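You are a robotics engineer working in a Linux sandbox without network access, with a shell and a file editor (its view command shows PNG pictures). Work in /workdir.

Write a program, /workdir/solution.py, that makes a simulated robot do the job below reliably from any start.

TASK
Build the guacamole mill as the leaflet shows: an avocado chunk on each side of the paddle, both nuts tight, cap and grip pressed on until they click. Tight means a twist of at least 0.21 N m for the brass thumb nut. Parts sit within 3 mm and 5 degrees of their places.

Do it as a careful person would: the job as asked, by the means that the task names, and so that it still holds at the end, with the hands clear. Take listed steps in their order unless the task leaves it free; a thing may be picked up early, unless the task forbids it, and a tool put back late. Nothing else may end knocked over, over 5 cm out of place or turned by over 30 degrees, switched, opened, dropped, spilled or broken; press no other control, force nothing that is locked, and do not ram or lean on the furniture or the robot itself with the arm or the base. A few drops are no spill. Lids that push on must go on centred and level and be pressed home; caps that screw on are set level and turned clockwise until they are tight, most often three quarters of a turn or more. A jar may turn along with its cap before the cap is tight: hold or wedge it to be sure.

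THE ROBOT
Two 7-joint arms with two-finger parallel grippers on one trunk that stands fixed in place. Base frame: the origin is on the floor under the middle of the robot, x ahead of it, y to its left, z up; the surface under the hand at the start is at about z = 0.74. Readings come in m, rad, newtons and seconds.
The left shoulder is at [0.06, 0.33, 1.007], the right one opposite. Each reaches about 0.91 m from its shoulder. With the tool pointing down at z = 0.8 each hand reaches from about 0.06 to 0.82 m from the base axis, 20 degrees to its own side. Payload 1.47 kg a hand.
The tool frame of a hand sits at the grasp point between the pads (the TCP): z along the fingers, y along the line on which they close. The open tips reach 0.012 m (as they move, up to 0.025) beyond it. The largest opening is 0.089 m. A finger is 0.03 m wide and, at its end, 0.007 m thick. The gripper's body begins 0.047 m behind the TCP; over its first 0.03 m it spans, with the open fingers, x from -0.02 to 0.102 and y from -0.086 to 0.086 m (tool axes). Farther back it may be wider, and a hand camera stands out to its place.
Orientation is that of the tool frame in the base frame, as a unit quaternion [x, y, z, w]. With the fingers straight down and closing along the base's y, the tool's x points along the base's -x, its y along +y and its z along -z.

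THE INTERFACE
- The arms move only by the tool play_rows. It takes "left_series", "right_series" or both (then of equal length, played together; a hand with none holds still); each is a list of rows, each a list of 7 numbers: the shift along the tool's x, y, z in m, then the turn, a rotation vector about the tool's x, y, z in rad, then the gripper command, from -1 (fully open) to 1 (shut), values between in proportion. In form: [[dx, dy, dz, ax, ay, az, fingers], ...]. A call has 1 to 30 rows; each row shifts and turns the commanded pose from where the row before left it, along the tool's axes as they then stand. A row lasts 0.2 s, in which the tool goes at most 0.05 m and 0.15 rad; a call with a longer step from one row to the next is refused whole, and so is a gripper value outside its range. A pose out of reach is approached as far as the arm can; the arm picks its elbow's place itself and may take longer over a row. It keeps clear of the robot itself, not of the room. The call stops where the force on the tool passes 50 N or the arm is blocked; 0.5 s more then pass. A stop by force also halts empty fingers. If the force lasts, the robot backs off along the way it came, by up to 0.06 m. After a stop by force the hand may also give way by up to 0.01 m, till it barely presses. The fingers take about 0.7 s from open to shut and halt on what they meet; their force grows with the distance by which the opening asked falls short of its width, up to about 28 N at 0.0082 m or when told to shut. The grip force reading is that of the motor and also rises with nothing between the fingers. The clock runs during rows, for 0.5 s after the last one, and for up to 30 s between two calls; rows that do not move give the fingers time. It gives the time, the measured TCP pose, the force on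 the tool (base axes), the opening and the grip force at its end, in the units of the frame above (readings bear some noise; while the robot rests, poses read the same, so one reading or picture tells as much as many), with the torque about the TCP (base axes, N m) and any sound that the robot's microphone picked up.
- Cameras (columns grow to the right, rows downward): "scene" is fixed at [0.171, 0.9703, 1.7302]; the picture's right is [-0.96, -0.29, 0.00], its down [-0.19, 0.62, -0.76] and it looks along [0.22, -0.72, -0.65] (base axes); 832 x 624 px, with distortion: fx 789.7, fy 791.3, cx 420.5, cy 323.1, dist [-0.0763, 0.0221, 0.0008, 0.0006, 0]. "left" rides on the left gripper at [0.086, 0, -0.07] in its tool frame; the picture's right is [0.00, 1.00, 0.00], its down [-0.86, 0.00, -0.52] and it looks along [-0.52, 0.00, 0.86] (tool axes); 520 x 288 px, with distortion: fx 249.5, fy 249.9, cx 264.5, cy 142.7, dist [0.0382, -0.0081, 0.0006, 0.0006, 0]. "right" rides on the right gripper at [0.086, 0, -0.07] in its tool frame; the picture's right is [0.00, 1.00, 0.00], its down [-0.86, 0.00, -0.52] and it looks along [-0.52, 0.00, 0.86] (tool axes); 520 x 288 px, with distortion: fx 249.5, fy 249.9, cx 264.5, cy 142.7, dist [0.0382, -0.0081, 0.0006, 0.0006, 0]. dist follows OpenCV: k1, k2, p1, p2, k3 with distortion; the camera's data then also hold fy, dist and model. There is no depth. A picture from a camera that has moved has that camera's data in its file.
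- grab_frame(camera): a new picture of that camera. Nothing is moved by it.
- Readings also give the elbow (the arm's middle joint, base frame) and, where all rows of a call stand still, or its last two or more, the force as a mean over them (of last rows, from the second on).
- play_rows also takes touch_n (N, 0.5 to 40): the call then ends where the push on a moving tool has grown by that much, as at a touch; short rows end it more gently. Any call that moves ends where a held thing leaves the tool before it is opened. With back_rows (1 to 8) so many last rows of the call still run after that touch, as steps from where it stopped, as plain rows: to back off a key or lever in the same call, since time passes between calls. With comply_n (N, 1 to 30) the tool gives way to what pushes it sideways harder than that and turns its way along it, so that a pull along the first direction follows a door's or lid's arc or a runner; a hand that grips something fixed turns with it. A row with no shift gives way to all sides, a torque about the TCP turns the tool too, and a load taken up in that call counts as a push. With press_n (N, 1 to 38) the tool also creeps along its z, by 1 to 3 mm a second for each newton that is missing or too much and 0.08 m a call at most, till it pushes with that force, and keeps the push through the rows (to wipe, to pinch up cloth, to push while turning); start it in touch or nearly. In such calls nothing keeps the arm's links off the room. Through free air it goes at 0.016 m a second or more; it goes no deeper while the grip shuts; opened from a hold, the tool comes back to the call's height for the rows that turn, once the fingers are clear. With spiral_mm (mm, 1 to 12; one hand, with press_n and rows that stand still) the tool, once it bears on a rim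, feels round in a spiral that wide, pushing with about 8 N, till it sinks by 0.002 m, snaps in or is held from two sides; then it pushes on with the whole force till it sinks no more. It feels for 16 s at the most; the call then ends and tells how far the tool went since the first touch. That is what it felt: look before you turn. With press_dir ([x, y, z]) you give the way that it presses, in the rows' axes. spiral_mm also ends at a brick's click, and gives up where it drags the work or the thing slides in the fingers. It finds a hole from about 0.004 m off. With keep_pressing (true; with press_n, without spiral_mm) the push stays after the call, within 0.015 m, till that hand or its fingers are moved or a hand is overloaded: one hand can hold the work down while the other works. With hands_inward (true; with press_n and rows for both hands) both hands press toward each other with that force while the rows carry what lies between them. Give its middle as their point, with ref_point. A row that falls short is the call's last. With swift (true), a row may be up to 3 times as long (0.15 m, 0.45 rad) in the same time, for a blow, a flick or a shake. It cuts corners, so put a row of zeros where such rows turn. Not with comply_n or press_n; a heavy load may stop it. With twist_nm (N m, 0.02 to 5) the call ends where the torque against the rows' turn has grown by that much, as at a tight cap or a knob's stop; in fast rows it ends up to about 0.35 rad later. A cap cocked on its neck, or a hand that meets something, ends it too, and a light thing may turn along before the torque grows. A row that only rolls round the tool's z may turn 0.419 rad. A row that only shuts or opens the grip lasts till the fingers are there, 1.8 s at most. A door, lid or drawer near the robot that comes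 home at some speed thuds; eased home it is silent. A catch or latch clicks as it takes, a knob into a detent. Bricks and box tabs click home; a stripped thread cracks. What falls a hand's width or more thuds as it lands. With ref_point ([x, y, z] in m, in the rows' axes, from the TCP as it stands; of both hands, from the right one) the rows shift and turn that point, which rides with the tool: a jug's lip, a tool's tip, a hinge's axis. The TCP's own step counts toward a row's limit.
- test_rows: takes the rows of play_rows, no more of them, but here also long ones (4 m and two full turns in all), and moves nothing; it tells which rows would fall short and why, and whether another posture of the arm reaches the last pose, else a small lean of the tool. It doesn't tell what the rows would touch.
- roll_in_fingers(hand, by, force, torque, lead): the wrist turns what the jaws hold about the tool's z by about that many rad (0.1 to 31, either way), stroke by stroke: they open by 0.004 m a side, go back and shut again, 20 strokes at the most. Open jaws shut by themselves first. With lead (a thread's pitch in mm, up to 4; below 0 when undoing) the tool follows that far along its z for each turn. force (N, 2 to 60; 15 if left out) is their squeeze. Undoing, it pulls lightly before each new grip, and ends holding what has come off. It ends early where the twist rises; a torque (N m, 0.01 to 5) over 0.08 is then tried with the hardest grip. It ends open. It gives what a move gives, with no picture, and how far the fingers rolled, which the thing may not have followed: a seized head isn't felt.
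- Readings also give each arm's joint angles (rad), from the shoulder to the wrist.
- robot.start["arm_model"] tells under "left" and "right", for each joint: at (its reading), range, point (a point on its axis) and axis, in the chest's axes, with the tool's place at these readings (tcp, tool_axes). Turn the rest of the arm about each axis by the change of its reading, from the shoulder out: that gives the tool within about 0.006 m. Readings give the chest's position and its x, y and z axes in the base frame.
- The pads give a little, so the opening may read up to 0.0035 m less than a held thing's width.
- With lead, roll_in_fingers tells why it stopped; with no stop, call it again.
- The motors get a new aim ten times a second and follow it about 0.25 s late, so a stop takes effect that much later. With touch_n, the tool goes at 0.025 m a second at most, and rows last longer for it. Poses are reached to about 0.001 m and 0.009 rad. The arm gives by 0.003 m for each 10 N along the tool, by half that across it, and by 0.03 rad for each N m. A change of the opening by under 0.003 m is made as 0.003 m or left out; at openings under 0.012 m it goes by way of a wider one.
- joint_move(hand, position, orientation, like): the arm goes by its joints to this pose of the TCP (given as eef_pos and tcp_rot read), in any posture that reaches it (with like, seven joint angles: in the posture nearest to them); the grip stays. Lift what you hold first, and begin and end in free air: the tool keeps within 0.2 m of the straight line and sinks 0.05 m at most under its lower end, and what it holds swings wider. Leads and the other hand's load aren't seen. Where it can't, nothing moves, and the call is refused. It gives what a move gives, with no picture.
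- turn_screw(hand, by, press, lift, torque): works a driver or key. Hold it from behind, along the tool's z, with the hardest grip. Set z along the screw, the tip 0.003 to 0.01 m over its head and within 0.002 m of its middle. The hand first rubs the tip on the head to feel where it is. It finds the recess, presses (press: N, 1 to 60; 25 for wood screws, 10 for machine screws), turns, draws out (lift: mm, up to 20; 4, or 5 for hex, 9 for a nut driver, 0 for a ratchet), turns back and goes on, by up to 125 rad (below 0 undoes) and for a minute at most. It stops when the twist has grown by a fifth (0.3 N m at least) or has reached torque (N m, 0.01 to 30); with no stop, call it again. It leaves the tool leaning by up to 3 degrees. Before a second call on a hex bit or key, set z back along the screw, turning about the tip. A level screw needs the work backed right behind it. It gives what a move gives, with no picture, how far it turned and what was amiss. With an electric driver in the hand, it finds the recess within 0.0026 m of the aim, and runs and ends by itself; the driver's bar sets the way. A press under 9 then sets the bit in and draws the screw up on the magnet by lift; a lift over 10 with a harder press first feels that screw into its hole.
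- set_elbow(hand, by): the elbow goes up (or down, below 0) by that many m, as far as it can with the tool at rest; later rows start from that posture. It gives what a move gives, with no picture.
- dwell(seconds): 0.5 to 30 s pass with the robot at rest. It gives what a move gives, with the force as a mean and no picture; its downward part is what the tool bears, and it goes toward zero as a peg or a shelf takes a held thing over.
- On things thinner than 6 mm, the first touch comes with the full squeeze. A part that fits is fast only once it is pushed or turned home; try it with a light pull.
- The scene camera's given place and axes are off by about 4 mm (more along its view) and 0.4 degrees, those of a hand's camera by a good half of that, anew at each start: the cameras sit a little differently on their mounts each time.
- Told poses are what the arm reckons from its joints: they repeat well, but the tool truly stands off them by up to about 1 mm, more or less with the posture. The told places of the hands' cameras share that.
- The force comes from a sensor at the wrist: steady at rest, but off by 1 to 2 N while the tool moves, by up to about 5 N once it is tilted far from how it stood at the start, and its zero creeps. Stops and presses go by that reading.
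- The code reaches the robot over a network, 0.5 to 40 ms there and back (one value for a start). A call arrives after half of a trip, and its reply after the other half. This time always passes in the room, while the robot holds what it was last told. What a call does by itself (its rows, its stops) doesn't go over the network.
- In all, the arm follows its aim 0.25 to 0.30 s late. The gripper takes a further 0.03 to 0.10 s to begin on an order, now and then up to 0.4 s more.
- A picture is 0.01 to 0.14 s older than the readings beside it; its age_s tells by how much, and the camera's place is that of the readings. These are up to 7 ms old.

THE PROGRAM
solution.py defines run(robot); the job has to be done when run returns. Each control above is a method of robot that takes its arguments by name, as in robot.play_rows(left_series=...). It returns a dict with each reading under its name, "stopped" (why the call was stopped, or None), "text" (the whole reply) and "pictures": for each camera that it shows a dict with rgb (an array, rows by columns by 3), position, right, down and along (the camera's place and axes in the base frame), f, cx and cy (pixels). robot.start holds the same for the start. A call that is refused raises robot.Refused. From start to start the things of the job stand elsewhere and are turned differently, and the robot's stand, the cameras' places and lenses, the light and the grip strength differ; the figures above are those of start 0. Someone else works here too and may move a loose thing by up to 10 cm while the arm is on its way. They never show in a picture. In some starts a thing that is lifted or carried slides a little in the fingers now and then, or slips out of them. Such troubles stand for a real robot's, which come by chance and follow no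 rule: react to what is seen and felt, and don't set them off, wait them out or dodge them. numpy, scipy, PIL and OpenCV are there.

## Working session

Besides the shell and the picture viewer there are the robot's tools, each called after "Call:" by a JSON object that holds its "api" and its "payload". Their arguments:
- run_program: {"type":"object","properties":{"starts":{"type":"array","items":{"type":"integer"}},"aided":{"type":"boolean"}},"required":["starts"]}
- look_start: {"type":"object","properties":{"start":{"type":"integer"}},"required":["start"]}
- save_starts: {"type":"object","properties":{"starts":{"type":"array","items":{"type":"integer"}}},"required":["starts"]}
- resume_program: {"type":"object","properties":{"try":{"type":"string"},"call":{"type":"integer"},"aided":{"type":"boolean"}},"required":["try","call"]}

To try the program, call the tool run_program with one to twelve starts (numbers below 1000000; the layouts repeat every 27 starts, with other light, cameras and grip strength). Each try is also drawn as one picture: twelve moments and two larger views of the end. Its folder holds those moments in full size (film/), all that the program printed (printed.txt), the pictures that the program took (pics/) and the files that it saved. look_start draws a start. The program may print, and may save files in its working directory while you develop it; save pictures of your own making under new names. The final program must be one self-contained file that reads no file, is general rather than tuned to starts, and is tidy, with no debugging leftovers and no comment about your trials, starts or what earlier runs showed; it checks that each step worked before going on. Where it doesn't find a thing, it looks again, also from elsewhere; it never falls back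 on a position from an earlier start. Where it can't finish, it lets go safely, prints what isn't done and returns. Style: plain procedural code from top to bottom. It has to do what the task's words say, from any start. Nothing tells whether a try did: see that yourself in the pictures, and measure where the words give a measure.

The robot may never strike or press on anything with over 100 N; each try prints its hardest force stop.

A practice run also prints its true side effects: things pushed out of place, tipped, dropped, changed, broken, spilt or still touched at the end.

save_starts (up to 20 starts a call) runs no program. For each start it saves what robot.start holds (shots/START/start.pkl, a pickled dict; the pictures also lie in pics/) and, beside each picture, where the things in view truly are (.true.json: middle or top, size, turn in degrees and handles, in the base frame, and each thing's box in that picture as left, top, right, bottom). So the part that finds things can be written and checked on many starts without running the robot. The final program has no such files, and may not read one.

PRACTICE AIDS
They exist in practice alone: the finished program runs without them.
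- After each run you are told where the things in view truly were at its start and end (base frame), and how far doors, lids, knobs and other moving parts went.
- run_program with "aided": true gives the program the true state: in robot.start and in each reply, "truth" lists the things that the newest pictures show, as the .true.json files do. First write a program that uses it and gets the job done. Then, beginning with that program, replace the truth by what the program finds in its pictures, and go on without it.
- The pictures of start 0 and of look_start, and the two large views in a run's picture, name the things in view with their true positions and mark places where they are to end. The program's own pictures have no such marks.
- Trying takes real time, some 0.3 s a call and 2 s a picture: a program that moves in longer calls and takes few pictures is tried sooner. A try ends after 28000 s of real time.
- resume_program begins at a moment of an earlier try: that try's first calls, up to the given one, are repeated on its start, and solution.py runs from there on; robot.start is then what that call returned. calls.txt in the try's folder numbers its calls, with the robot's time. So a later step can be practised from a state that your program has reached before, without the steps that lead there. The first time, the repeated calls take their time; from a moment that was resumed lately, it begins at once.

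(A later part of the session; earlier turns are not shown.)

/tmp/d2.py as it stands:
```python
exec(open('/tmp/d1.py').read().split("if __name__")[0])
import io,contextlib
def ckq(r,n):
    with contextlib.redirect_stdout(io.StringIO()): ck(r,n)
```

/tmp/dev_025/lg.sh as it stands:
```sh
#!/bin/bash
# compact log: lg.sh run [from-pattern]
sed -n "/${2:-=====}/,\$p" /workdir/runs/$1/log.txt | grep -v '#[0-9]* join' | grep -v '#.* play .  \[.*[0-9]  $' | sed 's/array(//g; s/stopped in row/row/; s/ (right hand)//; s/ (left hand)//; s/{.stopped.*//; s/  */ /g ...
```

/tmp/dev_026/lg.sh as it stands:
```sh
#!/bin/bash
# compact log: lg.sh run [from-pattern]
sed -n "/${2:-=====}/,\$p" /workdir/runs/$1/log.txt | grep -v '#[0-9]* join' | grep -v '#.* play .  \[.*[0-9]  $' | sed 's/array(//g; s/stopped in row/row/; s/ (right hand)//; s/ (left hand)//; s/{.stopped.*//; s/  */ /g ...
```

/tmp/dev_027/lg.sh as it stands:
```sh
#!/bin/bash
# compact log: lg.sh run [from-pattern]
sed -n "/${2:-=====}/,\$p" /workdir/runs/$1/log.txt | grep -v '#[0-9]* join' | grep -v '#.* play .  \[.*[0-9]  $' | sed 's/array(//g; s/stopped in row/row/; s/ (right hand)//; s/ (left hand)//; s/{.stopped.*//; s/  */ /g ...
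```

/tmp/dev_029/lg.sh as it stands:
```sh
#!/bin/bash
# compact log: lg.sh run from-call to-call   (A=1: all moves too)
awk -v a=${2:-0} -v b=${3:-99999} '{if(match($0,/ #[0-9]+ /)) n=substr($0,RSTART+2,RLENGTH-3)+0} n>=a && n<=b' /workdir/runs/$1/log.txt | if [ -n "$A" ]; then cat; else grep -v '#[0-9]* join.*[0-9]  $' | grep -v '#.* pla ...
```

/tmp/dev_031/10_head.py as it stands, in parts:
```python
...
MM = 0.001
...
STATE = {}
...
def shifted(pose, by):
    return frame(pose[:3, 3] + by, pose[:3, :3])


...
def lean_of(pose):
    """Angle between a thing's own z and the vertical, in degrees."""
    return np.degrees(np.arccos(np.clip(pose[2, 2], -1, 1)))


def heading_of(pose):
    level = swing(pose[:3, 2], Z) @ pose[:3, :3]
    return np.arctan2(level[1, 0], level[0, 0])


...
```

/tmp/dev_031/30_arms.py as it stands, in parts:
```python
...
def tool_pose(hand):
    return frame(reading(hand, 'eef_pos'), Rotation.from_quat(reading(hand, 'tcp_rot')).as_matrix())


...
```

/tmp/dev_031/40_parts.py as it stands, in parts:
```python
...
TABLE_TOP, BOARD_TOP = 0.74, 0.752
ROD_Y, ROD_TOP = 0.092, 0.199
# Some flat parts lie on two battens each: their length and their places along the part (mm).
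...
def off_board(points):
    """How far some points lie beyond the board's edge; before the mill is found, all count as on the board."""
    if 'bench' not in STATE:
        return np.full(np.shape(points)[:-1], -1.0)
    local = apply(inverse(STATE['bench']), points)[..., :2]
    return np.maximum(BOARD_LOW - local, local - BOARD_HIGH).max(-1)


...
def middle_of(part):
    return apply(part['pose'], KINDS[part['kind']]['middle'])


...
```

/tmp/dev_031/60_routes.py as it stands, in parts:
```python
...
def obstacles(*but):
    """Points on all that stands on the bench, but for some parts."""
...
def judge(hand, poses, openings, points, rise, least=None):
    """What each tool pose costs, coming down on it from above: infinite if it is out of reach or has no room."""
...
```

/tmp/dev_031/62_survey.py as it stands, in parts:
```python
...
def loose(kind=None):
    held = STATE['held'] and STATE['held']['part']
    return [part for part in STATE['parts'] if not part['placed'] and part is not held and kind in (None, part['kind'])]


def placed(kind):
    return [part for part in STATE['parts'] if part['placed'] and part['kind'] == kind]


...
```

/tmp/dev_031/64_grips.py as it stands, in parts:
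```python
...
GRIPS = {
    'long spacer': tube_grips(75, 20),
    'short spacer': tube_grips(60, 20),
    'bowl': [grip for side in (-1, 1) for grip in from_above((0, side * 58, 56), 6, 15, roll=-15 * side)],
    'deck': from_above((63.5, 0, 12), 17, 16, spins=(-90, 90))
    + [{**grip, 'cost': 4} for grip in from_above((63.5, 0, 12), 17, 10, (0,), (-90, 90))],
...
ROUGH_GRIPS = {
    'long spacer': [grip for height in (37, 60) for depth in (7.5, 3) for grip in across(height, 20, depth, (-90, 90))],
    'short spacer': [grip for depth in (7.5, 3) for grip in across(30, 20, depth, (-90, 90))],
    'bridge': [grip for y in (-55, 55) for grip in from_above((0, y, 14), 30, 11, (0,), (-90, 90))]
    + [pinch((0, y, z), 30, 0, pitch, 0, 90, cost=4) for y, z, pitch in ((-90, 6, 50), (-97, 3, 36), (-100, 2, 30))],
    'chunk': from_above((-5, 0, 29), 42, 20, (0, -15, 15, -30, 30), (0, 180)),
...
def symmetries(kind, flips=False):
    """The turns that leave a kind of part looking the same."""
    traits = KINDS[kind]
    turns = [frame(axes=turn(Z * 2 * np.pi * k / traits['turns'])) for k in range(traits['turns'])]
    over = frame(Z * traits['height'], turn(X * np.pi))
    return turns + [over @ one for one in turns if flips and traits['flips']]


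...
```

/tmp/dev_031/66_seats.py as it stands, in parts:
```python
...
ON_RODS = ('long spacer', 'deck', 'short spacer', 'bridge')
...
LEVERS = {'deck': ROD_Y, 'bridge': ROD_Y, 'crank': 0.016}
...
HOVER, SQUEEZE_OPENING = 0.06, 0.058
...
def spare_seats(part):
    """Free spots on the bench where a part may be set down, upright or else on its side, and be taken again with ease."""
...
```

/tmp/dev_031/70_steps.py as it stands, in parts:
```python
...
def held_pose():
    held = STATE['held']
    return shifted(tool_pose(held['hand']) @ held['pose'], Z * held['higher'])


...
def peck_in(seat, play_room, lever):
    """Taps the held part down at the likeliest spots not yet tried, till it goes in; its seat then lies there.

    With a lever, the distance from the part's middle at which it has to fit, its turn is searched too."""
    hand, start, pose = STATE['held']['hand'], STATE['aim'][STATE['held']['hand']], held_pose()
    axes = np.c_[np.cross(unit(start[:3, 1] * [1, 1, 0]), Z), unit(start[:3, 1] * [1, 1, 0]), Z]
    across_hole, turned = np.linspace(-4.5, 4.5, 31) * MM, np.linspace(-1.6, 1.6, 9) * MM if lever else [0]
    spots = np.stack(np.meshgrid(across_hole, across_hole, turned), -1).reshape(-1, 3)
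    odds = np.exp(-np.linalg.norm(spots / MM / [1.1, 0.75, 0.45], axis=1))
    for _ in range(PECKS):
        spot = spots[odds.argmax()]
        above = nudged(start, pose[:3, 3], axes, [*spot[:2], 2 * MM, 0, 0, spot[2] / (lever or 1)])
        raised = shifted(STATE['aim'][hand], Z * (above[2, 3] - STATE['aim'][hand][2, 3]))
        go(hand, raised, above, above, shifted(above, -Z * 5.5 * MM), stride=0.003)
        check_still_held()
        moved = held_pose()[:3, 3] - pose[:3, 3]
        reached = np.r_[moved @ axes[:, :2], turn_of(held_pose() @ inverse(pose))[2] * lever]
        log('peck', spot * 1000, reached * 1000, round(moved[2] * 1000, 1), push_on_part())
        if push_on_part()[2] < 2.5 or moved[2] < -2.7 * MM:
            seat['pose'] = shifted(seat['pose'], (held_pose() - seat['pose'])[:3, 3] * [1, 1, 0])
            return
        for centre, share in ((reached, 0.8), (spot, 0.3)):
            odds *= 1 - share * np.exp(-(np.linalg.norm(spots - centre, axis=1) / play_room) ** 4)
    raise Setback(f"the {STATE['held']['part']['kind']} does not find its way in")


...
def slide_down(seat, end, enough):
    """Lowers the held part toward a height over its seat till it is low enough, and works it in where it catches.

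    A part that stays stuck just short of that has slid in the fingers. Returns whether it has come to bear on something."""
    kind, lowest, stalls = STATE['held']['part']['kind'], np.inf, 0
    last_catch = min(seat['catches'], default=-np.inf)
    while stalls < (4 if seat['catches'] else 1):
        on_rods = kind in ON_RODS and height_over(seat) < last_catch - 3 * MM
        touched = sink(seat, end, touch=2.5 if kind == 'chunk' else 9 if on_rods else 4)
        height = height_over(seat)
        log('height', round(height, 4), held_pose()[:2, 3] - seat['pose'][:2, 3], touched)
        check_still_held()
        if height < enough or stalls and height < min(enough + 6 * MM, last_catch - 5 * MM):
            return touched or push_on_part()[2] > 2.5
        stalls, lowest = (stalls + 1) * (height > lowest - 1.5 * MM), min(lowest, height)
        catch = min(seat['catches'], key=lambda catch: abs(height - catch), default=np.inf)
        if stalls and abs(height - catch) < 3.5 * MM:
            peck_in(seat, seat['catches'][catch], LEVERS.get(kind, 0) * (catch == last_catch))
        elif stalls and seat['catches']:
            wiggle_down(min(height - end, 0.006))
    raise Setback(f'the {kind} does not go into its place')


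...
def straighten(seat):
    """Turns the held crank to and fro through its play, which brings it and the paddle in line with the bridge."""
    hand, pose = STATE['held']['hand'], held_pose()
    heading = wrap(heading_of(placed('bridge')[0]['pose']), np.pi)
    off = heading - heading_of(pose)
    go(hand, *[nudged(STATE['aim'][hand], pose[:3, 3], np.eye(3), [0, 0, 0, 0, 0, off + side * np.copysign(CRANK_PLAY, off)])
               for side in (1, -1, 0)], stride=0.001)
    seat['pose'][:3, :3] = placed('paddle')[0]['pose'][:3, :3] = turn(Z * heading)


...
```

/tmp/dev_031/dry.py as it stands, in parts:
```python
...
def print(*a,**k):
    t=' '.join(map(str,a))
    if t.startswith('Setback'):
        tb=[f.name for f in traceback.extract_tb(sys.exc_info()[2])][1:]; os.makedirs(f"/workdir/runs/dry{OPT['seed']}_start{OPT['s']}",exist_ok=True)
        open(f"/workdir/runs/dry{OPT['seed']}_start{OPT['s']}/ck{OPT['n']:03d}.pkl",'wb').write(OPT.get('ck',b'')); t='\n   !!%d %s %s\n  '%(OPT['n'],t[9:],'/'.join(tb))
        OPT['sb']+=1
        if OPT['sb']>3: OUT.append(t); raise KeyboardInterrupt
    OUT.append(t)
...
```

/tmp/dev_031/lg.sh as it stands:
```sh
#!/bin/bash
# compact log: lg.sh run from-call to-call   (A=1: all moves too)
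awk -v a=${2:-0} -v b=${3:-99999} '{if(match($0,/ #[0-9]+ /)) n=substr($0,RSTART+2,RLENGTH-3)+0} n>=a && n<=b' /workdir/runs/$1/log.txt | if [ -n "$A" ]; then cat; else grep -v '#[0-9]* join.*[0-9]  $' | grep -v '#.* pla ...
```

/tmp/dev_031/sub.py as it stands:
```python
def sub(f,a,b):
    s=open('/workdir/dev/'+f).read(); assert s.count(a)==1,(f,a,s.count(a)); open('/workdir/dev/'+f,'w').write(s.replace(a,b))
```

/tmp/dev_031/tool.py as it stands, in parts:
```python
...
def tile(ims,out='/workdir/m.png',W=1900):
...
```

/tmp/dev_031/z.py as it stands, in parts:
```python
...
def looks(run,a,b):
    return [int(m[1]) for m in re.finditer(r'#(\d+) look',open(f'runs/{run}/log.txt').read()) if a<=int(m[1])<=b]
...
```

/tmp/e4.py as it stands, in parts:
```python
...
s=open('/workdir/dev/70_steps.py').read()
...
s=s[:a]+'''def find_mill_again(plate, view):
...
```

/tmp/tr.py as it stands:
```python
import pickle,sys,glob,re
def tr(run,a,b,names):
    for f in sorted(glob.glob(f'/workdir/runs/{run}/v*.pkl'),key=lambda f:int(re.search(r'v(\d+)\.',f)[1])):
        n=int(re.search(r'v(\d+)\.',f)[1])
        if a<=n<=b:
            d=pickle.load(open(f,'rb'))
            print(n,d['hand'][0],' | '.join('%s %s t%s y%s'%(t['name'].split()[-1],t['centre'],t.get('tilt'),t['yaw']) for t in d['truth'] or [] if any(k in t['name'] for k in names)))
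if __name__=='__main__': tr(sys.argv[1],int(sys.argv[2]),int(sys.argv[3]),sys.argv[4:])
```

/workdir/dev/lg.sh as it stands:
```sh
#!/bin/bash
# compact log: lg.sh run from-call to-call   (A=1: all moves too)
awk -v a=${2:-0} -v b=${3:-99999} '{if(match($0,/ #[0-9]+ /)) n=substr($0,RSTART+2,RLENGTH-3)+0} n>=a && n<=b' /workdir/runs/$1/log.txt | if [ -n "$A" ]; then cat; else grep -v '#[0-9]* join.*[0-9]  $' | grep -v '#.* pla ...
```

```bash
cd /workdir; cat > /tmp/ed1.py <<'E'
exec(open('/workdir/dev/sub.py').read())
sub('70_steps.py', """    hand, start, pose = STATE['held']['hand'], STATE['aim'][STATE['held']['hand']], held_pose()
    axes =""", """    hand, pose = STATE['held']['hand'], held_pose()
    start = shifted(STATE['aim'][hand], Z * (tool_pose(hand) - STATE['aim'][hand])[2, 3])
    axes =""")
sub('70_steps.py', """        if stalls and abs(height - catch) < 3.5 * MM:
            peck_in(seat, seat['catches'][catch], LEVERS.get(kind, 0) * (catch == last_catch))
""", """        on_ledge = kind in ON_RODS and abs((held_pose() - placed('base')[0]['pose'])[2, 3] - ROD_LEDGE) < 3 * MM
        if stalls and abs(height - catch) < 3.5 * MM:
            peck_in(seat, seat['catches'][catch], LEVERS.get(kind, 0) * (catch == last_catch))
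        elif stalls > 1 and on_ledge:
            peck_in(seat, 0.7 * MM, LEVERS.get(kind, 0))
""")
sub('40_parts.py', "ROD_Y, ROD_TOP = 0.092, 0.199", "ROD_Y, ROD_LEDGE = 0.092, 0.183")
E
grep -n "ROD_TOP" dev/[1-7]*.py dev/dry.py dev/tool.py; python3 /tmp/ed1.py; W=200 dev/lg.sh 031_start278 520 660 | grep -v "measure\|line\|height" | head -80
```

```text
dev/40_parts.py:6:ROD_Y, ROD_TOP = 0.092, 0.199
1161.7 hover crank 0.55 [ 0.0005 -0. 0.0088] 0
1164.5 #523 play r {'touch_n': 4} [0.381 0.0273 0.8087] F [-0.3, 0.5, -0.3] T [-0.07, -0.03, 0.0] w 0.046 0.2 
1166.4 #524 play r {'touch_n': 4} [0.3811 0.0276 0.7884] F [-0.6, 0.2, -0.6] T [-0.02, -0.07, -0.01] w 0.046 0.0 
1167.5 in hand 0.47 [-0.0001 -0.0001 -0.0002] [0. 0.3 0.2] [0.31]
1173.5 in hand 0.46 [-0. 0. 0.0001] [-0.1 0. -0.1] [ 0.34 0.26 -0.03 -0.07 0.26]
1175.7 #532 play r {'touch_n': 8} [ 0.5677 -0.0738 1.017 ] F [-0.5, 0.4, -0.7] T [-0.04, -0.05, 0.01] w 0.0239 27.9 
1183.1 #536 play r {'touch_n': 4} [ 0.5675 -0.0735 0.9836] F [-0.5, 0.5, -0.1] T [-0.04, -0.05, 0.0] w 0.0239 28.0 row 21: TOUCH 
1188.4 ===== crank checkpoint 540
1191.6 off crank 0.0009 0.2
1191.6 ===== cap checkpoint 542
1200.5 #544 play r {'touch_n': 8} [ 0.3532 -0.1817 0.8454] F [-0.3, 0.5, -0.5] T [-0.02, -0.05, -0.05] w 0.0319 0.1 
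1200.5 close look cap [(0.94, [ 0.3716, -0.1488, 0.761 ]), 0)]
1210.8 #548 play r {'touch_n': 8} [ 0.3796 -0.1445 0.8453] F [-0.4, 0.4, -0.3] T [-0.03, -0.04, 0.0] w 0.0319 0.3 
1211.7 #549 play r {'touch_n': 8} [ 0.3793 -0.1446 0.841 ] F [-0.5, 0.4, -0.5] T [-0.03, -0.05, 0.0] w 0.0319 0.1 
1211.7 close look cap [(0.94, [ 0.3715, -0.1481, 0.7609]), 0)]
1211.7 to beat 0.78
1211.7 way round cap [ 0.3717 -0.1482 0.7609] 0 [-0.0001 -0.0002 1. ] 0 None
1211.7 plan right 2.4 0.04 tool lean 0
1222.8 #553 play r {'touch_n': 8} [ 0.3719 -0.1476 0.8408] F [-0.5, 0.4, -0.4] T [-0.04, -0.06, -0.01] w 0.0319 0.1 
1223.7 hover cap 1.0 [-0.0001 0.0002 0. ] 0
1226.6 #557 play r {'touch_n': 4} [ 0.372 -0.1476 0.8 ] F [-0.3, 0.5, -0.5] T [-0.06, -0.03, 0.0] w 0.0399 0.1 
1228.5 #558 play r {'touch_n': 4} [ 0.3714 -0.1477 0.7806] F [-0.5, 0.5, -0.6] T [-0.06, -0.05, -0.01] w 0.0399 0.1 
1230.8 SETBACK the fingers did not close on the cap as they should 
1230.8 ===== cap checkpoint 562
1238.2 #565 play r {'touch_n': 8} [ 0.3527 -0.1812 0.8452] F [-0.5, 0.4, -0.7] T [0.01, -0.07, -0.06] w 0.0399 0.1 
1238.2 close look cap [(0.0, [ 0.3716, -0.148 , 0.7609]), 0)]
1248.5 #569 play r {'touch_n': 8} [ 0.379 -0.1442 0.8457] F [-0.5, 0.3, -0.5] T [-0.02, -0.06, -0.01] w 0.0399 0.0 
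1249.2 #570 play r {'touch_n': 8} [ 0.3795 -0.1444 0.8402] F [-0.4, 0.3, -0.4] T [-0.02, -0.05, -0.01] w 0.0399 0.0 
1249.2 close look cap [(0.91, [ 0.3967, -0.2098, 0.761 ]), 0)]
1249.2 to beat 0
1249.2 askew []
1260.5 #574 play r {'touch_n': 8} [ 0.378 -0.2426 0.8454] F [-0.5, 0.5, -0.5] T [-0.02, -0.07, -0.07] w 0.0399 0.2 
1260.5 close look cap [(0.92, [ 0.3963, -0.2112, 0.761 ]), 0)]
1271.2 #578 play r {'touch_n': 8} [ 0.4038 -0.207 0.8456] F [-0.3, 0.4, -0.4] T [-0.03, -0.03, -0.01] w 0.0399 0.0 
1271.9 #579 play r {'touch_n': 8} [ 0.404 -0.2069 0.8404] F [-0.5, 0.2, -0.5] T [-0.02, -0.05, -0.02] w 0.0399 0.0 
1271.9 close look cap [(0.94, [ 0.3963, -0.2106, 0.7608]), 0)]
1271.9 to beat 0.8
1271.9 way round cap [ 0.3963 -0.2106 0.7608] 0 [-0.0001 -0.0002 1. ] -1 None
1271.9 plan right 3.88 0.04 tool lean 15
1287.5 #585 play r {'touch_n': 8} [ 0.4041 -0.2104 0.847 ] F [0.1, 0.2, -0.5] T [0.0, 0.05, 0.0] w 0.0399 0.0 
1288.2 #586 play r {'touch_n': 8} [ 0.4038 -0.211 0.8427] F [-0.3, 0.0, -0.1] T [0.03, -0.02, -0.01] w 0.0399 0.0 
1288.2 hover cap 1.0 [ 0.0001 0. -0.0001] 0
1291.1 #589 play r {'touch_n': 4} [ 0.4042 -0.2107 0.8026] F [-0.4, 0.0, -0.4] T [0.03, -0.02, -0.02] w 0.0399 0.1 
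1293.0 #590 play r {'touch_n': 4} [ 0.4033 -0.211 0.7824] F [-0.2, 0.0, -0.4] T [0.04, 0.0, -0.01] w 0.0399 0.0 
1294.1 in hand 0.58 [-0. -0. 0.0002] [ 0. 0. -0.] [0.51]
1300.9 in hand 0.79 [-0. 0. 0.0001] [ 0. 0.1 -0. ] [ 0.66 0.59 -0.03 -0.08 0.61]
1303.5 #598 play r {'touch_n': 8} [ 0.5726 -0.0547 1.0196] F [-0.2, 0.1, -0.8] T [0.03, 0.01, -0.02] w 0.0186 27.6 
1308.6 #602 play r {'touch_n': 4} [ 0.5717 -0.0538 1.0083] F [-0.1, 0.2, -0.1] T [0.0, 0.03, -0.01] w 0.0186 28.1 row 6: TOUCH 
1309.9 #603 play r {'touch_n': 4} [ 0.5717 -0.0537 1.0083] F [-0.2, 0.0, 0.0] T [0.04, 0.01, -0.02] w 0.0186 27.8 row 4: TOUCH 
1311.4 peck [0. 0. 0.] [ 0.0056 -0.0911 -0. ] -0.0 [-0.1 -0.1 5.4]
1313.9 peck [-0.9 0.3 0. ] [-1.3393 0.6452 -0. ] -2.9 [-0.1 -0.1 0.1]
1316.0 #606 play r {'touch_n': 4} [ 0.5723 -0.0552 1.0001] F [-0.3, 0.0, 0.2] T [0.01, -0.02, -0.02] w 0.0186 27.9 row 8: TOUCH 
1317.1 #607 play r {'press_n': 13} [ 0.572 -0.0542 0.9988] F [-2.0, -0.8, 10.6] T [0.01, 0.11, -0.01] w 0.0186 27.4 {'heard': 'snap'}
1320.7 ===== cap checkpoint 610
1322.8 off cap 0.0002 0.0
1322.8 ===== grip checkpoint 612
1327.5 close look grip [(0.88, [ 0.3168, -0.1659, 0.7528]), 90)]
1330.1 close look grip [(0.9, [ 0.3168, -0.1655, 0.7525]), 90)]
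1330.1 to beat 0.85
1330.1 hole grip facing -0.56 0.69 60
1330.1 way round grip [ 0.3168 -0.1655 0.7525] 90 [ 0.0267 -0.9996 -0.0011] -88 None
1334.8 close look grip [(0.9, [ 0.3168, -0.1655, 0.7525]), 90)]
1337.4 close look grip [(0.91, [ 0.3167, -0.1654, 0.7524]), 90)]
1337.4 to beat 0.87
1337.4 hole grip facing -0.56 0.65 64
1337.4 way round grip [ 0.3167 -0.1654 0.7524] 90 [ 0.0245 -0.9997 -0.0014] -89 None
1337.4 SETBACK there is no way to move the grip aside 
1337.4 ===== grip checkpoint 622
1342.4 close look grip [(0.91, [ 0.3167, -0.1654, 0.7524]), 90)]
1345.0 close look grip [(0.91, [ 0.3168, -0.1654, 0.7524]), 90)]
1345.0 to beat 0.91
1345.0 hole grip facing -0.56 0.7 62
1345.0 way round grip [ 0.3168 -0.1654 0.7524] 90 [ 0.0277 -0.9996 -0.0012] -88 None
1349.6 close look grip [(0.91, [ 0.3168, -0.1654, 0.7524]), 90)]
1352.2 close look grip [(0.91, [ 0.3168, -0.1654, 0.7524]), 90)]
1352.2 to beat 0.81
1352.2 hole grip facing -0.56 0.7 55
1352.2 way round grip [ 0.3168 -0.1654 0.7524] 90 [ 0.0277 -0.9996 -0.0012] -88 None
1352.2 SETBACK there is no way to move the grip aside 
1352.2 ===== grip checkpoint 632
```

```bash
cd /workdir; cat > /tmp/e1.py <<'E'
exec(open('/tmp/d2.py').read())
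ckq('031_start278',622)
part=loose('grip')[0]; pts=obstacles(); print(STATE['bench'][:3,3],heading_of(STATE['bench']),off_board(middle_of(part)))
for hand in ('right','left'):
  for g in GRIPS['grip']+ROUGH_GRIPS['grip']:
    tools=[part['pose']@one@g['pose'] for one in symmetries('grip',True)]; tools=[t for t in tools if t[2,2]<-0.45]
    if not tools: continue
    c=judge(hand,tools,[g['width']+0.006,g['width']],pts,HOVER)
    print(hand,round(g['cost'],1),len(tools),c.min())
    best=sorted(tools,key=lambda t:abs(t[2,1]))[:1]; why(hand,best,[g['width']+0.006,g['width']],pts,HOVER)
S=spare_seats(part); print([(s['pose'][:3,3].round(2),round(lean_of(s['pose'])),round(s['cost'],1)) for s in S])
tile([pic('031_start278',n,1.6) for n in looks('031_start278',612,622)[:2]])
E
python3 /tmp/e1.py
```

```text
[ 0.5662 -0.0487  0.7519] -0.0035747329692086783 0.024100377997573336
right 0.7 7 inf
   hd   91 tilt 45 False False [-0.28  0.53  0.    2.6  -1.88 -0.79  0.01] dq 0.28 arm 0.045 head -0.0021 gap 0.0000 box 2
right 0.7 7 inf
   hd  -89 tilt 45 False False [-0.28  0.53  0.    2.6  -1.88 -0.79 -3.13] dq 0.28 arm 0.045 head -0.0034 gap 0.0000 box 3
right 1.3 7 inf
   hd   91 tilt 30 False False [-0.08  0.32  0.    2.6  -2.01 -0.58  0.39] dq 0.36 arm 0.091 head -0.0001 gap 0.0003 box 0
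right 1.3 7 inf
   hd  -89 tilt 30 False False [-0.08  0.32  0.    2.6  -2.01 -0.58 -2.75] dq 0.36 arm 0.091 head -0.0001 gap 0.0003 box 1
right 1.3 3 inf
   hd   91 tilt 60 False False [-0.4   0.79  0.    2.5  -1.91 -1.   -0.16] dq 0.22 arm -0.016 head -0.0045 gap 0.0000 box 2
right 1.3 3 inf
   hd  -89 tilt 60 True True [-0.12  0.22  0.    2.75  1.33  1.08  0.19] dq 0.28 arm 0.033 head -0.0367 gap 0.0000 box 3
right 2.5 9 inf
   hd   91 tilt  0 True True [ 0.56 -0.08  0.    2.85  0.    0.38 -1.04] dq 0.26 arm 0.062 head 0.0019 gap 0.0002 box 0
right 2.5 9 inf
   hd  -89 tilt  0 True True [ 0.56 -0.08  0.    2.85  0.    0.38  2.1 ] dq 0.26 arm 0.062 head 0.0019 gap 0.0002 box 1
left 0.7 7 inf
   hd   91 tilt 45 False False [ 1.22  1.53  0.    0.17 -0.27  2.16  2.75] dq 0.09 arm 0.007 head -0.0021 gap 0.0000 box 2
left 0.7 7 inf
   hd  -89 tilt 45 False False [ 1.22  1.38  0.    0.46 -0.25  2.04 -0.36] dq 0.09 arm 0.006 head -0.0034 gap 0.0000 box 3
left 1.3 7 inf
   hd   91 tilt 30 True True [ 1.17  0.98  0.    1.11 -0.18  1.54  2.82] dq 0.11 arm 0.008 head -0.0001 gap 0.0003 box 0
left 1.3 7 inf
   hd  -89 tilt 30 True True [ 1.17  0.98  0.    1.12 -0.18  1.54 -0.32] dq 0.11 arm 0.008 head -0.0001 gap 0.0003 box 1
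left 1.3 3 inf
   hd   91 tilt 60 False False [ 1.25  1.43  0.    0.45 -0.31  2.21  2.79] dq 0.08 arm 0.031 head -0.0045 gap 0.0000 box 2
left 1.3 3 inf
   hd  -89 tilt 60 False False [ 1.25  1.5   0.    0.32 -0.32  2.27 -0.37] dq 0.08 arm 0.034 head -0.0367 gap 0.0000 box 3
left 2.5 9 inf
   hd   91 tilt  0 True True [ 1.1   0.58  0.    1.85 -0.    0.71  2.69] dq 0.13 arm 0.092 head 0.0019 gap 0.0002 box 0
left 2.5 9 inf
   hd  -89 tilt  0 True True [ 1.1   0.58  0.    1.85 -0.    0.71 -0.45] dq 0.13 arm 0.092 head 0.0019 gap 0.0002 box 1
[(array([ 0.42, -0.26,  0.75]), 0, np.float64(0.1)), (array([ 0.37, -0.3 ,  0.75]), 0, np.float64(0.2)), (array([0.37, 0.18, 0.75]), 0, np.float64(0.4)), (array([ 0.36, -0.45,  0.75]), 0, np.float64(0.5)), (array([ 0.35, -0.52,  0.74]), 0, np.float64(0.7)), (array([ 0.41, -0.52,  0.74]), 0, np.float64(0.7)), (array([ 0.42, -0.24,  0.76]), 90, np.float64(4.0)), (array([ 0.42, -0.28,  0.76]), 90, np.float64(4.0)), (array([ 0.41, -0.54,  0.75]), 90, np.float64(4.4)), (array([ 0.47, -0.55,  0.75]), 90, np.float64(4.7)), (array([ 0.37, -0.28,  0.76]), 90, np.float64(5.7)), (array([ 0.37, -0.32,  0.76]), 90, np.float64(5.7)), (array([0.37, 0.16, 0.76]), 90, np.float64(5.9)), (array([0.37, 0.2 , 0.76]), 90, np.float64(5.9)), (array([ 0.36, -0.43,  0.76]), 90, np.float64(6.0)), (array([ 0.4 , -0.26,  0.76]), 90, np.float64(6.1))]
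```

View /workdir/m.png

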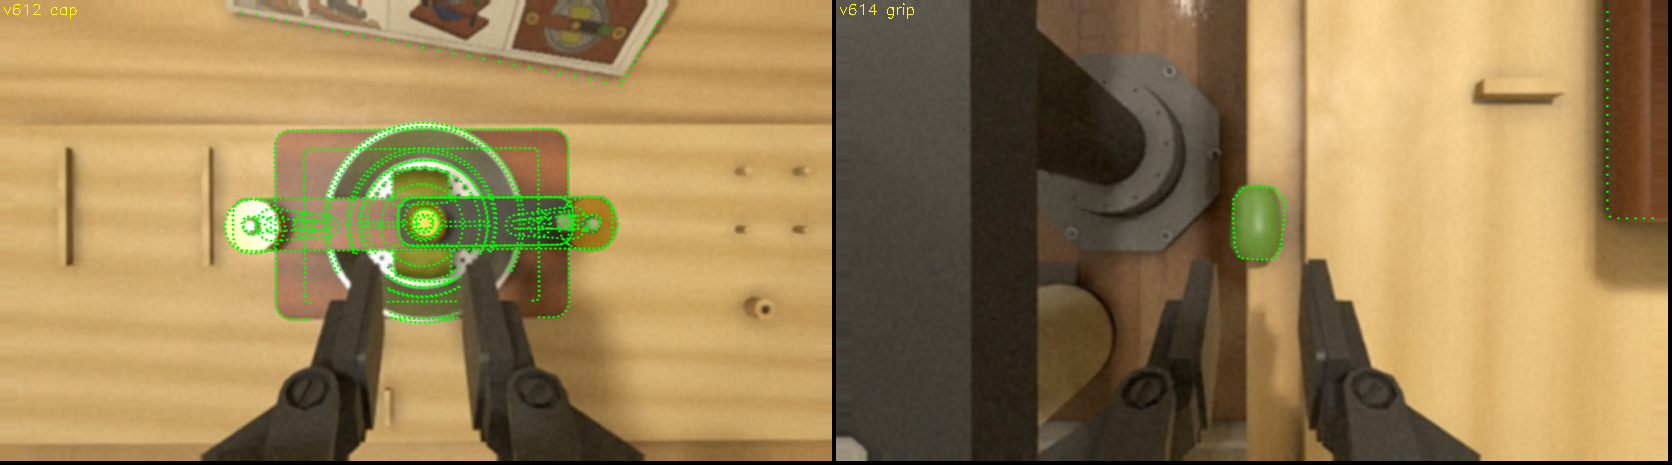

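```bash
cd /workdir; W=150 dev/lg.sh 031_start285 60 2000 | grep "SETBACK\|=====\|plan \|aside\|search\|heard\|left the\|slip" | sed 's/ F \[.*\] w / w /' | head -120
```

```text
 119.2 plan right 1.34 0.041999999999999996 tool lean 0
 153.8 ===== long spacer checkpoint 82
 161.7 ===== bowl checkpoint 85
 169.8 plan right 0.93 0.027999999999999997 tool lean 15
 207.0 ===== bowl checkpoint 112
 217.9 ===== deck checkpoint 116
 246.2 aside cap left 0.97 0.04
 272.2 SETBACK the fingers did not close on the cap as they should 
 272.2 ===== deck checkpoint 140
 303.8 SETBACK there is no way to move the cap aside 
 303.8 ===== deck checkpoint 152
 317.4 aside bridge right 1.96 0.052
 343.0 #169 play r [ 0.3448 -0.0057 0.849 ] w 0.0 21.6 row 4: the held thing left the tool 
 343.0 SETBACK the right hand was row 4: the held thing left the tool; the commanded pose is now the measured one 
 365.6 search round bridge [(0.88, [0.346, 0.045, 0.768]), 0, None)]
 365.6 ===== deck checkpoint 183
 386.3 aside bridge right 2.78 0.052
 427.9 ===== deck checkpoint 213
 433.1 plan left 1.22 0.039 tool lean 0
 486.8 ===== deck checkpoint 246
 492.9 ===== hopper checkpoint 250
 495.1 plan left 0.83 0.027 tool lean 12
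 530.1 ===== hopper checkpoint 274
 535.0 ===== sieve checkpoint 278
 549.3 plan right 3.65 0.044 tool lean 0
 605.2 ===== sieve checkpoint 315
 610.5 ===== paddle checkpoint 319
 614.2 plan right 0.47 0.032 tool lean 0
 657.1 ===== paddle checkpoint 348
 660.1 ===== chunk checkpoint 351
 669.5 plan right 7.51 0.048 tool lean 11
 713.7 SETBACK there is no room to set the chunk down as it is held 
 736.0 ===== chunk checkpoint 385
 746.1 plan right 6.99 0.054000000000000006 tool lean 13
 811.1 SETBACK the chunk does not go into its place 
 835.2 ===== chunk checkpoint 437
 846.1 plan left 7.65 0.054000000000000006 tool lean 13
 911.4 ===== chunk checkpoint 475
 978.1 search round chunk [(0.71, [ 0.3746, -0.1497, 0.7665]), 0, None)]
 978.1 search chunk [(0.71, [ 0.3746, -0.1497, 0.7665]), 0, None)]
 978.1 ===== chunk checkpoint 507
 989.9 plan left 8.61 0.048 tool lean 13
1039.4 ===== chunk checkpoint 539
1045.6 ===== short spacer checkpoint 543
1053.1 plan right 0.98 0.041999999999999996 tool lean 0
1100.3 ===== short spacer checkpoint 577
1103.0 ===== short spacer checkpoint 579
1106.3 plan right 4.62 0.026000000000000002 tool lean 30
1161.8 ===== short spacer checkpoint 615
1166.5 ===== bridge checkpoint 619
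1173.7 plan right 1.46 0.052 tool lean 0
1186.3 #635 play r [ 0.6467 -0.2593 0.8246] w 0.0 22.3 row 4: the held thing left the tool 
1186.3 SETBACK the right hand was row 4: the held thing left the tool; the commanded pose is now the measured one 
1195.9 search round bridge [(0.9, [ 0.6479, -0.2601, 0.747 ]), 0, None)]
1195.9 ===== bridge checkpoint 643
1201.8 plan right 3.95 0.052 tool lean 0
1243.6 ===== bridge checkpoint 678
1247.0 ===== nut checkpoint 680
1254.2 plan right 1.99 0.051000000000000004 tool lean 0
1268.2 #693 play r [ 0.3761 -0.3752 0.79 ] w 0.0 16.3 row 4: the held thing left the tool 
1268.2 SETBACK the right hand was row 4: the held thing left the tool; the commanded pose is now the measured one 
1275.9 search round nut [(0.88, [ 0.3043, -0.2103, 0.759 ]), 0, None), (0.81, [ 0.3792, -0.3882, 0.7525]), 51, None)]
1275.9 ===== nut checkpoint 702
1299.0 aside nut right 5.35 0.051000000000000004
1326.6 ===== nut checkpoint 727
1338.2 plan right 3.49 0.051000000000000004 tool lean 0
1528.0 ===== nut checkpoint 763
1530.2 ===== nut checkpoint 765
1535.2 plan right 3.53 0.051000000000000004 tool lean 0
1740.0 ===== nut checkpoint 803
1743.6 ===== crank checkpoint 805
1753.0 plan right 1.5 0.046 tool lean 0
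1793.0 ===== crank checkpoint 833
1796.3 ===== cap checkpoint 835
1816.6 plan left 3.64 0.04 tool lean 15
1848.6 #860 play l [0.3455 0.2655 0.9182] w 0.0 22.4 row 3: the held thing left the tool 
1848.6 SETBACK the left hand was row 3: the held thing left the tool; the commanded pose is now the measured one 
1863.8 search round cap [(0.67, [0.2967, 0.3032, 0.7609]), 90, None)]
1863.8 ===== cap checkpoint 871
1898.4 aside cap left 7.55 0.04
1929.7 ===== cap checkpoint 901
1936.2 plan left 5.36 0.04 tool lean 0
1980.5 #934 play l {'press_n': 13} [0.4675 0.0476 0.9953] w 0.0187 27.0 {'heard': 'snap'}
1984.1 ===== cap checkpoint 937
1987.4 ===== grip checkpoint 939
2020.7 aside grip right 7.27 0.048
```

```bash
cd /workdir; W=170 dev/lg.sh 031_start285 351 543 | grep -v "look\b.*chunk\|measure deck" | sed 's/ T \[.*\] w / w /' | head -120; python3 /tmp/tr.py 031_start285 440 560 "peeled avocado chunk" "mashing paddle" | cut -c1-200 | awk 'NR%3==0'
```

```text
 660.1 measure paddle 0.9 [0.4677 0.0504 0.85 ] [ 0.0005 -0. -0. ] 0.3
 660.1 off paddle 0.0004 0.3
 660.1 ===== chunk checkpoint 351
 669.5 #353 play r {'touch_n': 8} [ 0.3525 -0.1826 0.862 ] F [-0.3, 0.2, -0.2] w 0.0179 0.1 
 669.5 way round chunk [ 0.3713 -0.1494 0.7665] 0 [0.0001 0.0001 1. ] 1 None
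 669.5 plan right 7.51 0.048 tool lean 11
 690.0 #357 play r {'touch_n': 8} [ 0.3677 -0.1494 0.8563] F [0.1, 0.0, 0.5] w 0.0179 0.0 
 690.7 #358 play r {'touch_n': 8} [ 0.3669 -0.1492 0.8511] F [0.1, 0.3, 0.6] w 0.0179 0.0 
 691.6 hover chunk 0.89 [ 0.0003 -0.0003 0.0002] 0
 694.5 #362 play r {'touch_n': 4} [ 0.3675 -0.1498 0.8114] F [0.5, 0.4, 0.7] w 0.048 0.1 
 696.4 #363 play r {'touch_n': 4} [ 0.3674 -0.15 0.7913] F [0.2, 0.2, 0.5] w 0.048 0.0 
 699.3 in hand 0.71 [-0.0001 -0.0001 0.0005] [-0.1 0. 0.1] [0.29]
 713.7 #372 play r {'touch_n': 8} [0.4422 0.0497 0.947 ] F [0.0, -0.1, -0.1] w 0.041 2.6 
 713.7 in hand 0.6 [-0.003 0. 0.0023] [ 0.1 6. -0.3] [0.17 0.19 0.24 0.21 0.33]
 713.7 SETBACK there is no room to set the chunk down as it is held 
 713.7 in hand 0.59 [-0.0001 0. 0.0001] [ 0. 0.2 -0. ] [ 0.4 0.34 0.17 -0.07 0.28]
 727.1 #379 play r {'touch_n': 8} [ 0.3664 -0.1496 0.8795] F [0.4, 0.1, 0.1] w 0.041 2.5 
 728.9 #380 play r {'touch_n': 8} [ 0.3663 -0.15 0.8506] F [0.2, 0.0, 0.2] w 0.041 2.2 
 732.6 #382 play r {'touch_n': 2.5} [ 0.3665 -0.1501 0.7915] F [0.4, -0.2, 0.1] w 0.041 2.8 row 9: TOUCH 
 732.6 height 0.0028 [-0.0001 -0.0002] True
 736.0 ===== chunk checkpoint 385
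 746.1 #389 play r {'touch_n': 8} [ 0.3148 -0.1422 0.855 ] F [0.0, 0.1, 0.4] w 0.0456 0.0 
 746.1 to beat 0.72
 746.1 way round chunk [ 0.3017 -0.1503 0.7664] 0 [-0. 0.0001 1. ] 0 None
 746.1 plan right 6.99 0.054000000000000006 tool lean 13
 760.0 #393 play r {'touch_n': 8} [0.4287 0.0499 0.9845] F [0.0, -0.2, -0.5] w 0.0456 0.0 
 760.0 measure paddle 0.91 [0.4675 0.0505 0.8501] [-0.0001 0.0002 -0. ] 0.3
 772.9 #397 play r {'touch_n': 8} [ 0.299 -0.1506 0.8542] F [0.5, 0.0, 0.7] w 0.0456 0.1 
 773.6 #398 play r {'touch_n': 8} [ 0.2996 -0.1506 0.8499] F [0.3, 0.1, 0.6] w 0.0456 0.2 
 774.6 hover chunk 0.79 [0. 0.0002 0.0001] 0
 777.5 #402 play r {'touch_n': 4} [ 0.2987 -0.1501 0.8097] F [0.5, 0.1, 0.6] w 0.0534 0.2 
 779.4 #403 play r {'touch_n': 4} [ 0.2994 -0.1504 0.7893] F [0.2, -0.1, 0.7] w 0.0534 0.1 
 782.2 in hand 0.52 [ 0.0001 -0. 0.0006] [-0.1 -0.1 0.1] [0.42]
 796.5 #412 play r {'touch_n': 8} [0.442 0.0501 0.945 ] F [0.1, -0.1, -0.4] w 0.041 2.7 
 796.5 in hand 0.53 [-0.0028 -0. 0.0015] [-0. 6. 0.1] [0.25 0.21 0.18 0.16 0.28]
 804.1 #416 play r {'touch_n': 8} [0.4416 0.0495 0.9437] F [0.0, -0.3, 0.0] w 0.041 2.3 
 804.1 in hand 0.5 [-0.0007 0.0001 -0.0011] [ 0.1 0.9 -0.1] [0.31 0.12 0.1 0.22 0.16]
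 805.8 #418 play r {'touch_n': 8} [0.4419 0.0495 0.9243] F [-0.1, -0.2, 0.1] w 0.041 3.0 
 807.0 line [0.0005 0.0009 0.0093] [0.1661 0.0562 0.1496]
 807.9 line [-0.0002 -0.0005 0.0071] [0.0517 0.0559 0.1436]
 808.8 line [-0.0005 -0.0001 0.0055] [ 0.0757 0.0561 -0.314 ]
 809.9 #422 play r {'touch_n': 2.5} [0.4424 0.0504 0.9172] F [0.0, -0.1, 0.1] w 0.041 2.5 row 3: TOUCH 
 809.9 height 0.005 [-0. 0.0005] True
 811.1 #423 play r {'touch_n': 2.5} [0.4427 0.0507 0.9171] F [-0.1, -0.1, 0.3] w 0.041 2.6 row 3: TOUCH 
 811.1 height 0.0049 [0.0003 0.0008] True
 811.1 SETBACK the chunk does not go into its place 
 813.2 #426 play r {'touch_n': 6} [0.4426 0.05 0.9451] F [0.0, -0.3, -0.2] w 0.041 2.3 
 813.2 in hand 0.48 [-0.0001 0. -0.0001] [ 0. 0.1 -0. ] [ 0.26 0.14 0.24 -0.08 0.2 ]
 826.2 #430 play r {'touch_n': 8} [ 0.2975 -0.1505 0.8538] F [0.1, 0.0, 0.2] w 0.041 2.4 
 826.9 #431 play r {'touch_n': 8} [ 0.2984 -0.1504 0.85 ] F [0.4, 0.2, 0.1] w 0.041 2.7 
 830.6 #433 play r {'touch_n': 2.5} [ 0.298 -0.1503 0.7931] F [0.0, 0.1, 0.1] w 0.041 3.0 row 8: TOUCH 
 830.6 height 0.0038 [-0.0001 -0.0001] True
 831.6 #434 play r {'touch_n': 2.5} [ 0.2983 -0.1501 0.7927] F [0.1, 0.0, 0.4] w 0.041 2.1 row 2: TOUCH 
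 831.6 height 0.0034 [0.0002 0.0001] True
 835.2 ===== chunk checkpoint 437
 846.1 #441 play r {'touch_n': 8} [ 0.318 -0.1414 0.8547] F [0.3, -0.1, 0.1] w 0.0456 0.1 
 846.1 to beat 0.72
 846.1 way round chunk [ 0.3047 -0.1508 0.7662] 0 [0.0001 0.0002 1. ] 1 None
 846.1 plan left 7.65 0.054000000000000006 tool lean 13
 860.0 measure paddle 0.57 [0.4688 0.0524 0.8501] [ 0.0004 0.0006 -0. ] 0.1
 869.3 #447 play l {'touch_n': 8} [ 0.3029 -0.1506 0.8541] F [0.0, 0.0, 0.6] w 0.0129 0.0 
 870.8 #448 play l {'touch_n': 8} [ 0.3026 -0.1508 0.8491] F [-0.1, 0.4, 0.5] w 0.0129 0.0 
 871.9 hover chunk 0.97 [0.0002 0.0014 0.0001] 0
 874.8 #452 play l {'touch_n': 4} [ 0.303 -0.1495 0.8094] F [-0.2, 0.4, 0.7] w 0.0542 0.1 
 876.7 #453 play l {'touch_n': 4} [ 0.3024 -0.1492 0.7894] F [0.0, 0.4, 1.0] w 0.0542 0.0 
 880.0 in hand 0.56 [-0.0001 0.0005 -0.0013] [ 0.3 -0.1 -0.2] [0.35]
 891.2 #462 play l {'touch_n': 8} [0.494 0.0522 0.9475] F [-0.3, 0.2, 0.5] w 0.041 2.7 
 891.2 in hand 0.58 [ 0.0011 -0.0002 -0.0001] [-0. -5.2 0.1] [ 0.34 0.29 0.04 -0.02 0.37]
 902.1 #466 play l {'touch_n': 8} [0.4444 0.0515 0.9464] F [0.0, -0.1, 0.2] w 0.041 2.6 
 902.1 in hand 0.67 [-0.0001 -0. 0. ] [ 0.1 0. -0. ] [ 0.45 0.29 0.31 -0.06 0.37]
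 904.3 #468 play l {'touch_n': 8} [0.444 0.0511 0.9187] F [0.1, -0.2, -0.4] w 0.041 2.4 
 905.2 line [0.0007 0.0001 0.0096] [0.0404 0.1909 0.1876]
 906.1 line [-0.001 0.0003 0.0065] [0.0482 0.1907 0.0733]
 906.9 line [ 0.0013 -0.0001 0.0051] [ 0.0493 -0.3889 0.0751]
 908.2 #472 play l {'touch_n': 2.5} [0.4452 0.0512 0.9082] F [-0.4, 0.3, -0.1] w 0.041 3.0 
 908.2 height 0.0003 [ 0.0004 -0.0005] False
 911.4 ===== chunk checkpoint 475
 919.6 #478 play l {'touch_n': 8} [0.429 0.0508 0.9842] F [-0.5, -0.2, -0.5] w 0.0456 0.1 
 919.6 measure paddle 0.74 [0.4684 0.0518 0.8502] [-0.0005 -0.0003 -0. ] 0.4
 919.6 measure chunk 0.26 [0.4399 0.0512 0.8502] [-0.0006 0.0003 -0. ] -177.3
 924.4 #482 play l {'touch_n': 8} [0.4669 0.0131 0.9848] F [0.0, -0.5, -0.1] w 0.0456 0.1 
 924.4 measure paddle 0.79 [0.4681 0.0513 0.8502] [-0.0001 -0.0009 -0. ] 0.3
 924.4 measure chunk 0.28 [0.4377 0.0515 0.8502] [-0.0026 0.0003 -0. ] -177.4
 978.1 search round chunk [(0.71, [ 0.3746, -0.1497, 0.7665]), 0, None)]
 978.1 search chunk [(0.71, [ 0.3746, -0.1497, 0.7665]), 0, None)]
 978.1 off chunk 0.0007 0.0
 978.1 ===== chunk checkpoint 507
 986.6 #509 play r {'touch_n': 8} [ 0.3369 -0.1497 0.8628] F [0.0, 0.0, -0.7] w 0.0889 0.0 
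 989.9 to beat 0.74
 989.9 way round chunk [ 0.3738 -0.1498 0.7665] 0 [0.0003 0.0002 1. ] 2 None
 989.9 plan left 8.61 0.048 tool lean 13
1009.2 #515 play l {'touch_n': 8} [ 0.3715 -0.1495 0.8544] F [-0.1, 0.2, -0.1] w 0.0889 0.1 
1009.9 #516 play l {'touch_n': 8} [ 0.3712 -0.1497 0.8492] F [-0.4, 0.2, 0.4] w 0.0889 0.0 
1011.0 hover chunk 0.89 [ 0.0001 0.0006 -0.0001] 0
1014.0 #520 play l {'touch_n': 4} [ 0.3712 -0.1492 0.8092] F [-0.2, 0.2, 0.4] w 0.048 0.0 
1015.9 #521 play l {'touch_n': 4} [ 0.3708 -0.1492 0.7891] F [-0.1, 0.3, -0.2] w 0.048 0.1 
1019.0 in hand 0.53 [-0.0001 0.0006 -0.0013] [ 0.4 -0.1 -0.3] [0.32]
1029.4 #530 play l {'touch_n': 8} [0.4922 0.0524 0.9462] F [-0.2, 0.4, 0.2] w 0.0413 3.0 
1029.4 in hand 0.53 [0. 0. 0.0003] [ 0.1 -0.2 0. ] [ 0.35 0.24 0.02 -0.04 0.33]
1032.2 #532 play l {'touch_n': 8} [0.4922 0.0528 0.9075] F [-0.2, 0.1, 0.3] w 0.0413 2.4 
1033.1 line [0.0004 0.0004 0.0096] [ 0.1245 -0.252 -0.2664]
1034.0 line [-0.0004 0.0002 0.0076] [0.0577 0.3152 0.2038]
1035.0 line [ 0. -0.0006 0.004 ] [-0.3437 -0.254 -0.3303]
1036.1 #536 play l {'touch_n': 2.5} [0.4924 0.0514 0.8964] F [0.2, 0.3, 0.1] w 0.0413 2.5 
1036.1 height 0.0003 [ 0.0003 -0.0006] False
1039.4 ===== chunk checkpoint 539
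1045.6 #542 play l {'touch_n': 8} [0.4292 0.0517 0.9844] F [-0.8, -0.2, -0.6] w 0.046 0.1 
1045.6 measure paddle 0.74 [0.4685 0.0517 0.8502] [ 0.0001 0.0005 -0. ] 0.4
1045.6 measure chunk 0.31 [0.4397 0.0514 0.8502] [-0.0008 0.0002 -0. ] -176.1
1045.6 measure chunk 0.32 [0.4986 0.0524 0.8502] [ 0.0024 0.0018 -0. ] 1.9
1045.6 off chunk 0.0028 1.4
1045.6 ===== short spacer checkpoint 543
450 l paddle [0.467, 0.051, 0.914] t0 y-90.0 | chunk [0.374, -0.15, 0.766] t0 y-88.0 | chunk [0.305, -0.15, 0.766] t0 y-90.0
467 l paddle [0.467, 0.051, 0.914] t0 y-90.0 | chunk [0.374, -0.15, 0.766] t0 y-88.0 | chunk [0.438, 0.051, 0.923] t5 y90.0
488 r paddle [0.467, 0.051, 0.914] t0 y-90.0 | chunk [0.374, -0.15, 0.766] t0 y-88.0 | chunk [0.438, 0.05, 0.864] t0 y95.0
494 r paddle [0.467, 0.051, 0.914] t0 y-90.0 | chunk [0.374, -0.15, 0.766] t0 y-88.0 | chunk [0.438, 0.05, 0.864] t0 y95.0
503 r paddle [0.467, 0.051, 0.914] t0 y-90.0 | chunk [0.374, -0.15, 0.766] t0 y-88.0 | chunk [0.438, 0.05, 0.864] t0 y95.0
510 r paddle [0.467, 0.051, 0.914] t0 y-90.0 | chunk [0.374, -0.15, 0.766] t0 y-88.0 | chunk [0.438, 0.05, 0.864] t0 y95.0
525 l paddle [0.467, 0.051, 0.914] t0 y-90.0 | chunk [0.374, -0.149, 0.766] t0 y-88.0 | chunk [0.438, 0.05, 0.864] t0 y95.0
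547 r paddle [0.467, 0.051, 0.914] t0 y-90.0 | chunk [0.495, 0.051, 0.864] t0 y-87.0 | chunk [0.438, 0.05, 0.864] t0 y95.0
```

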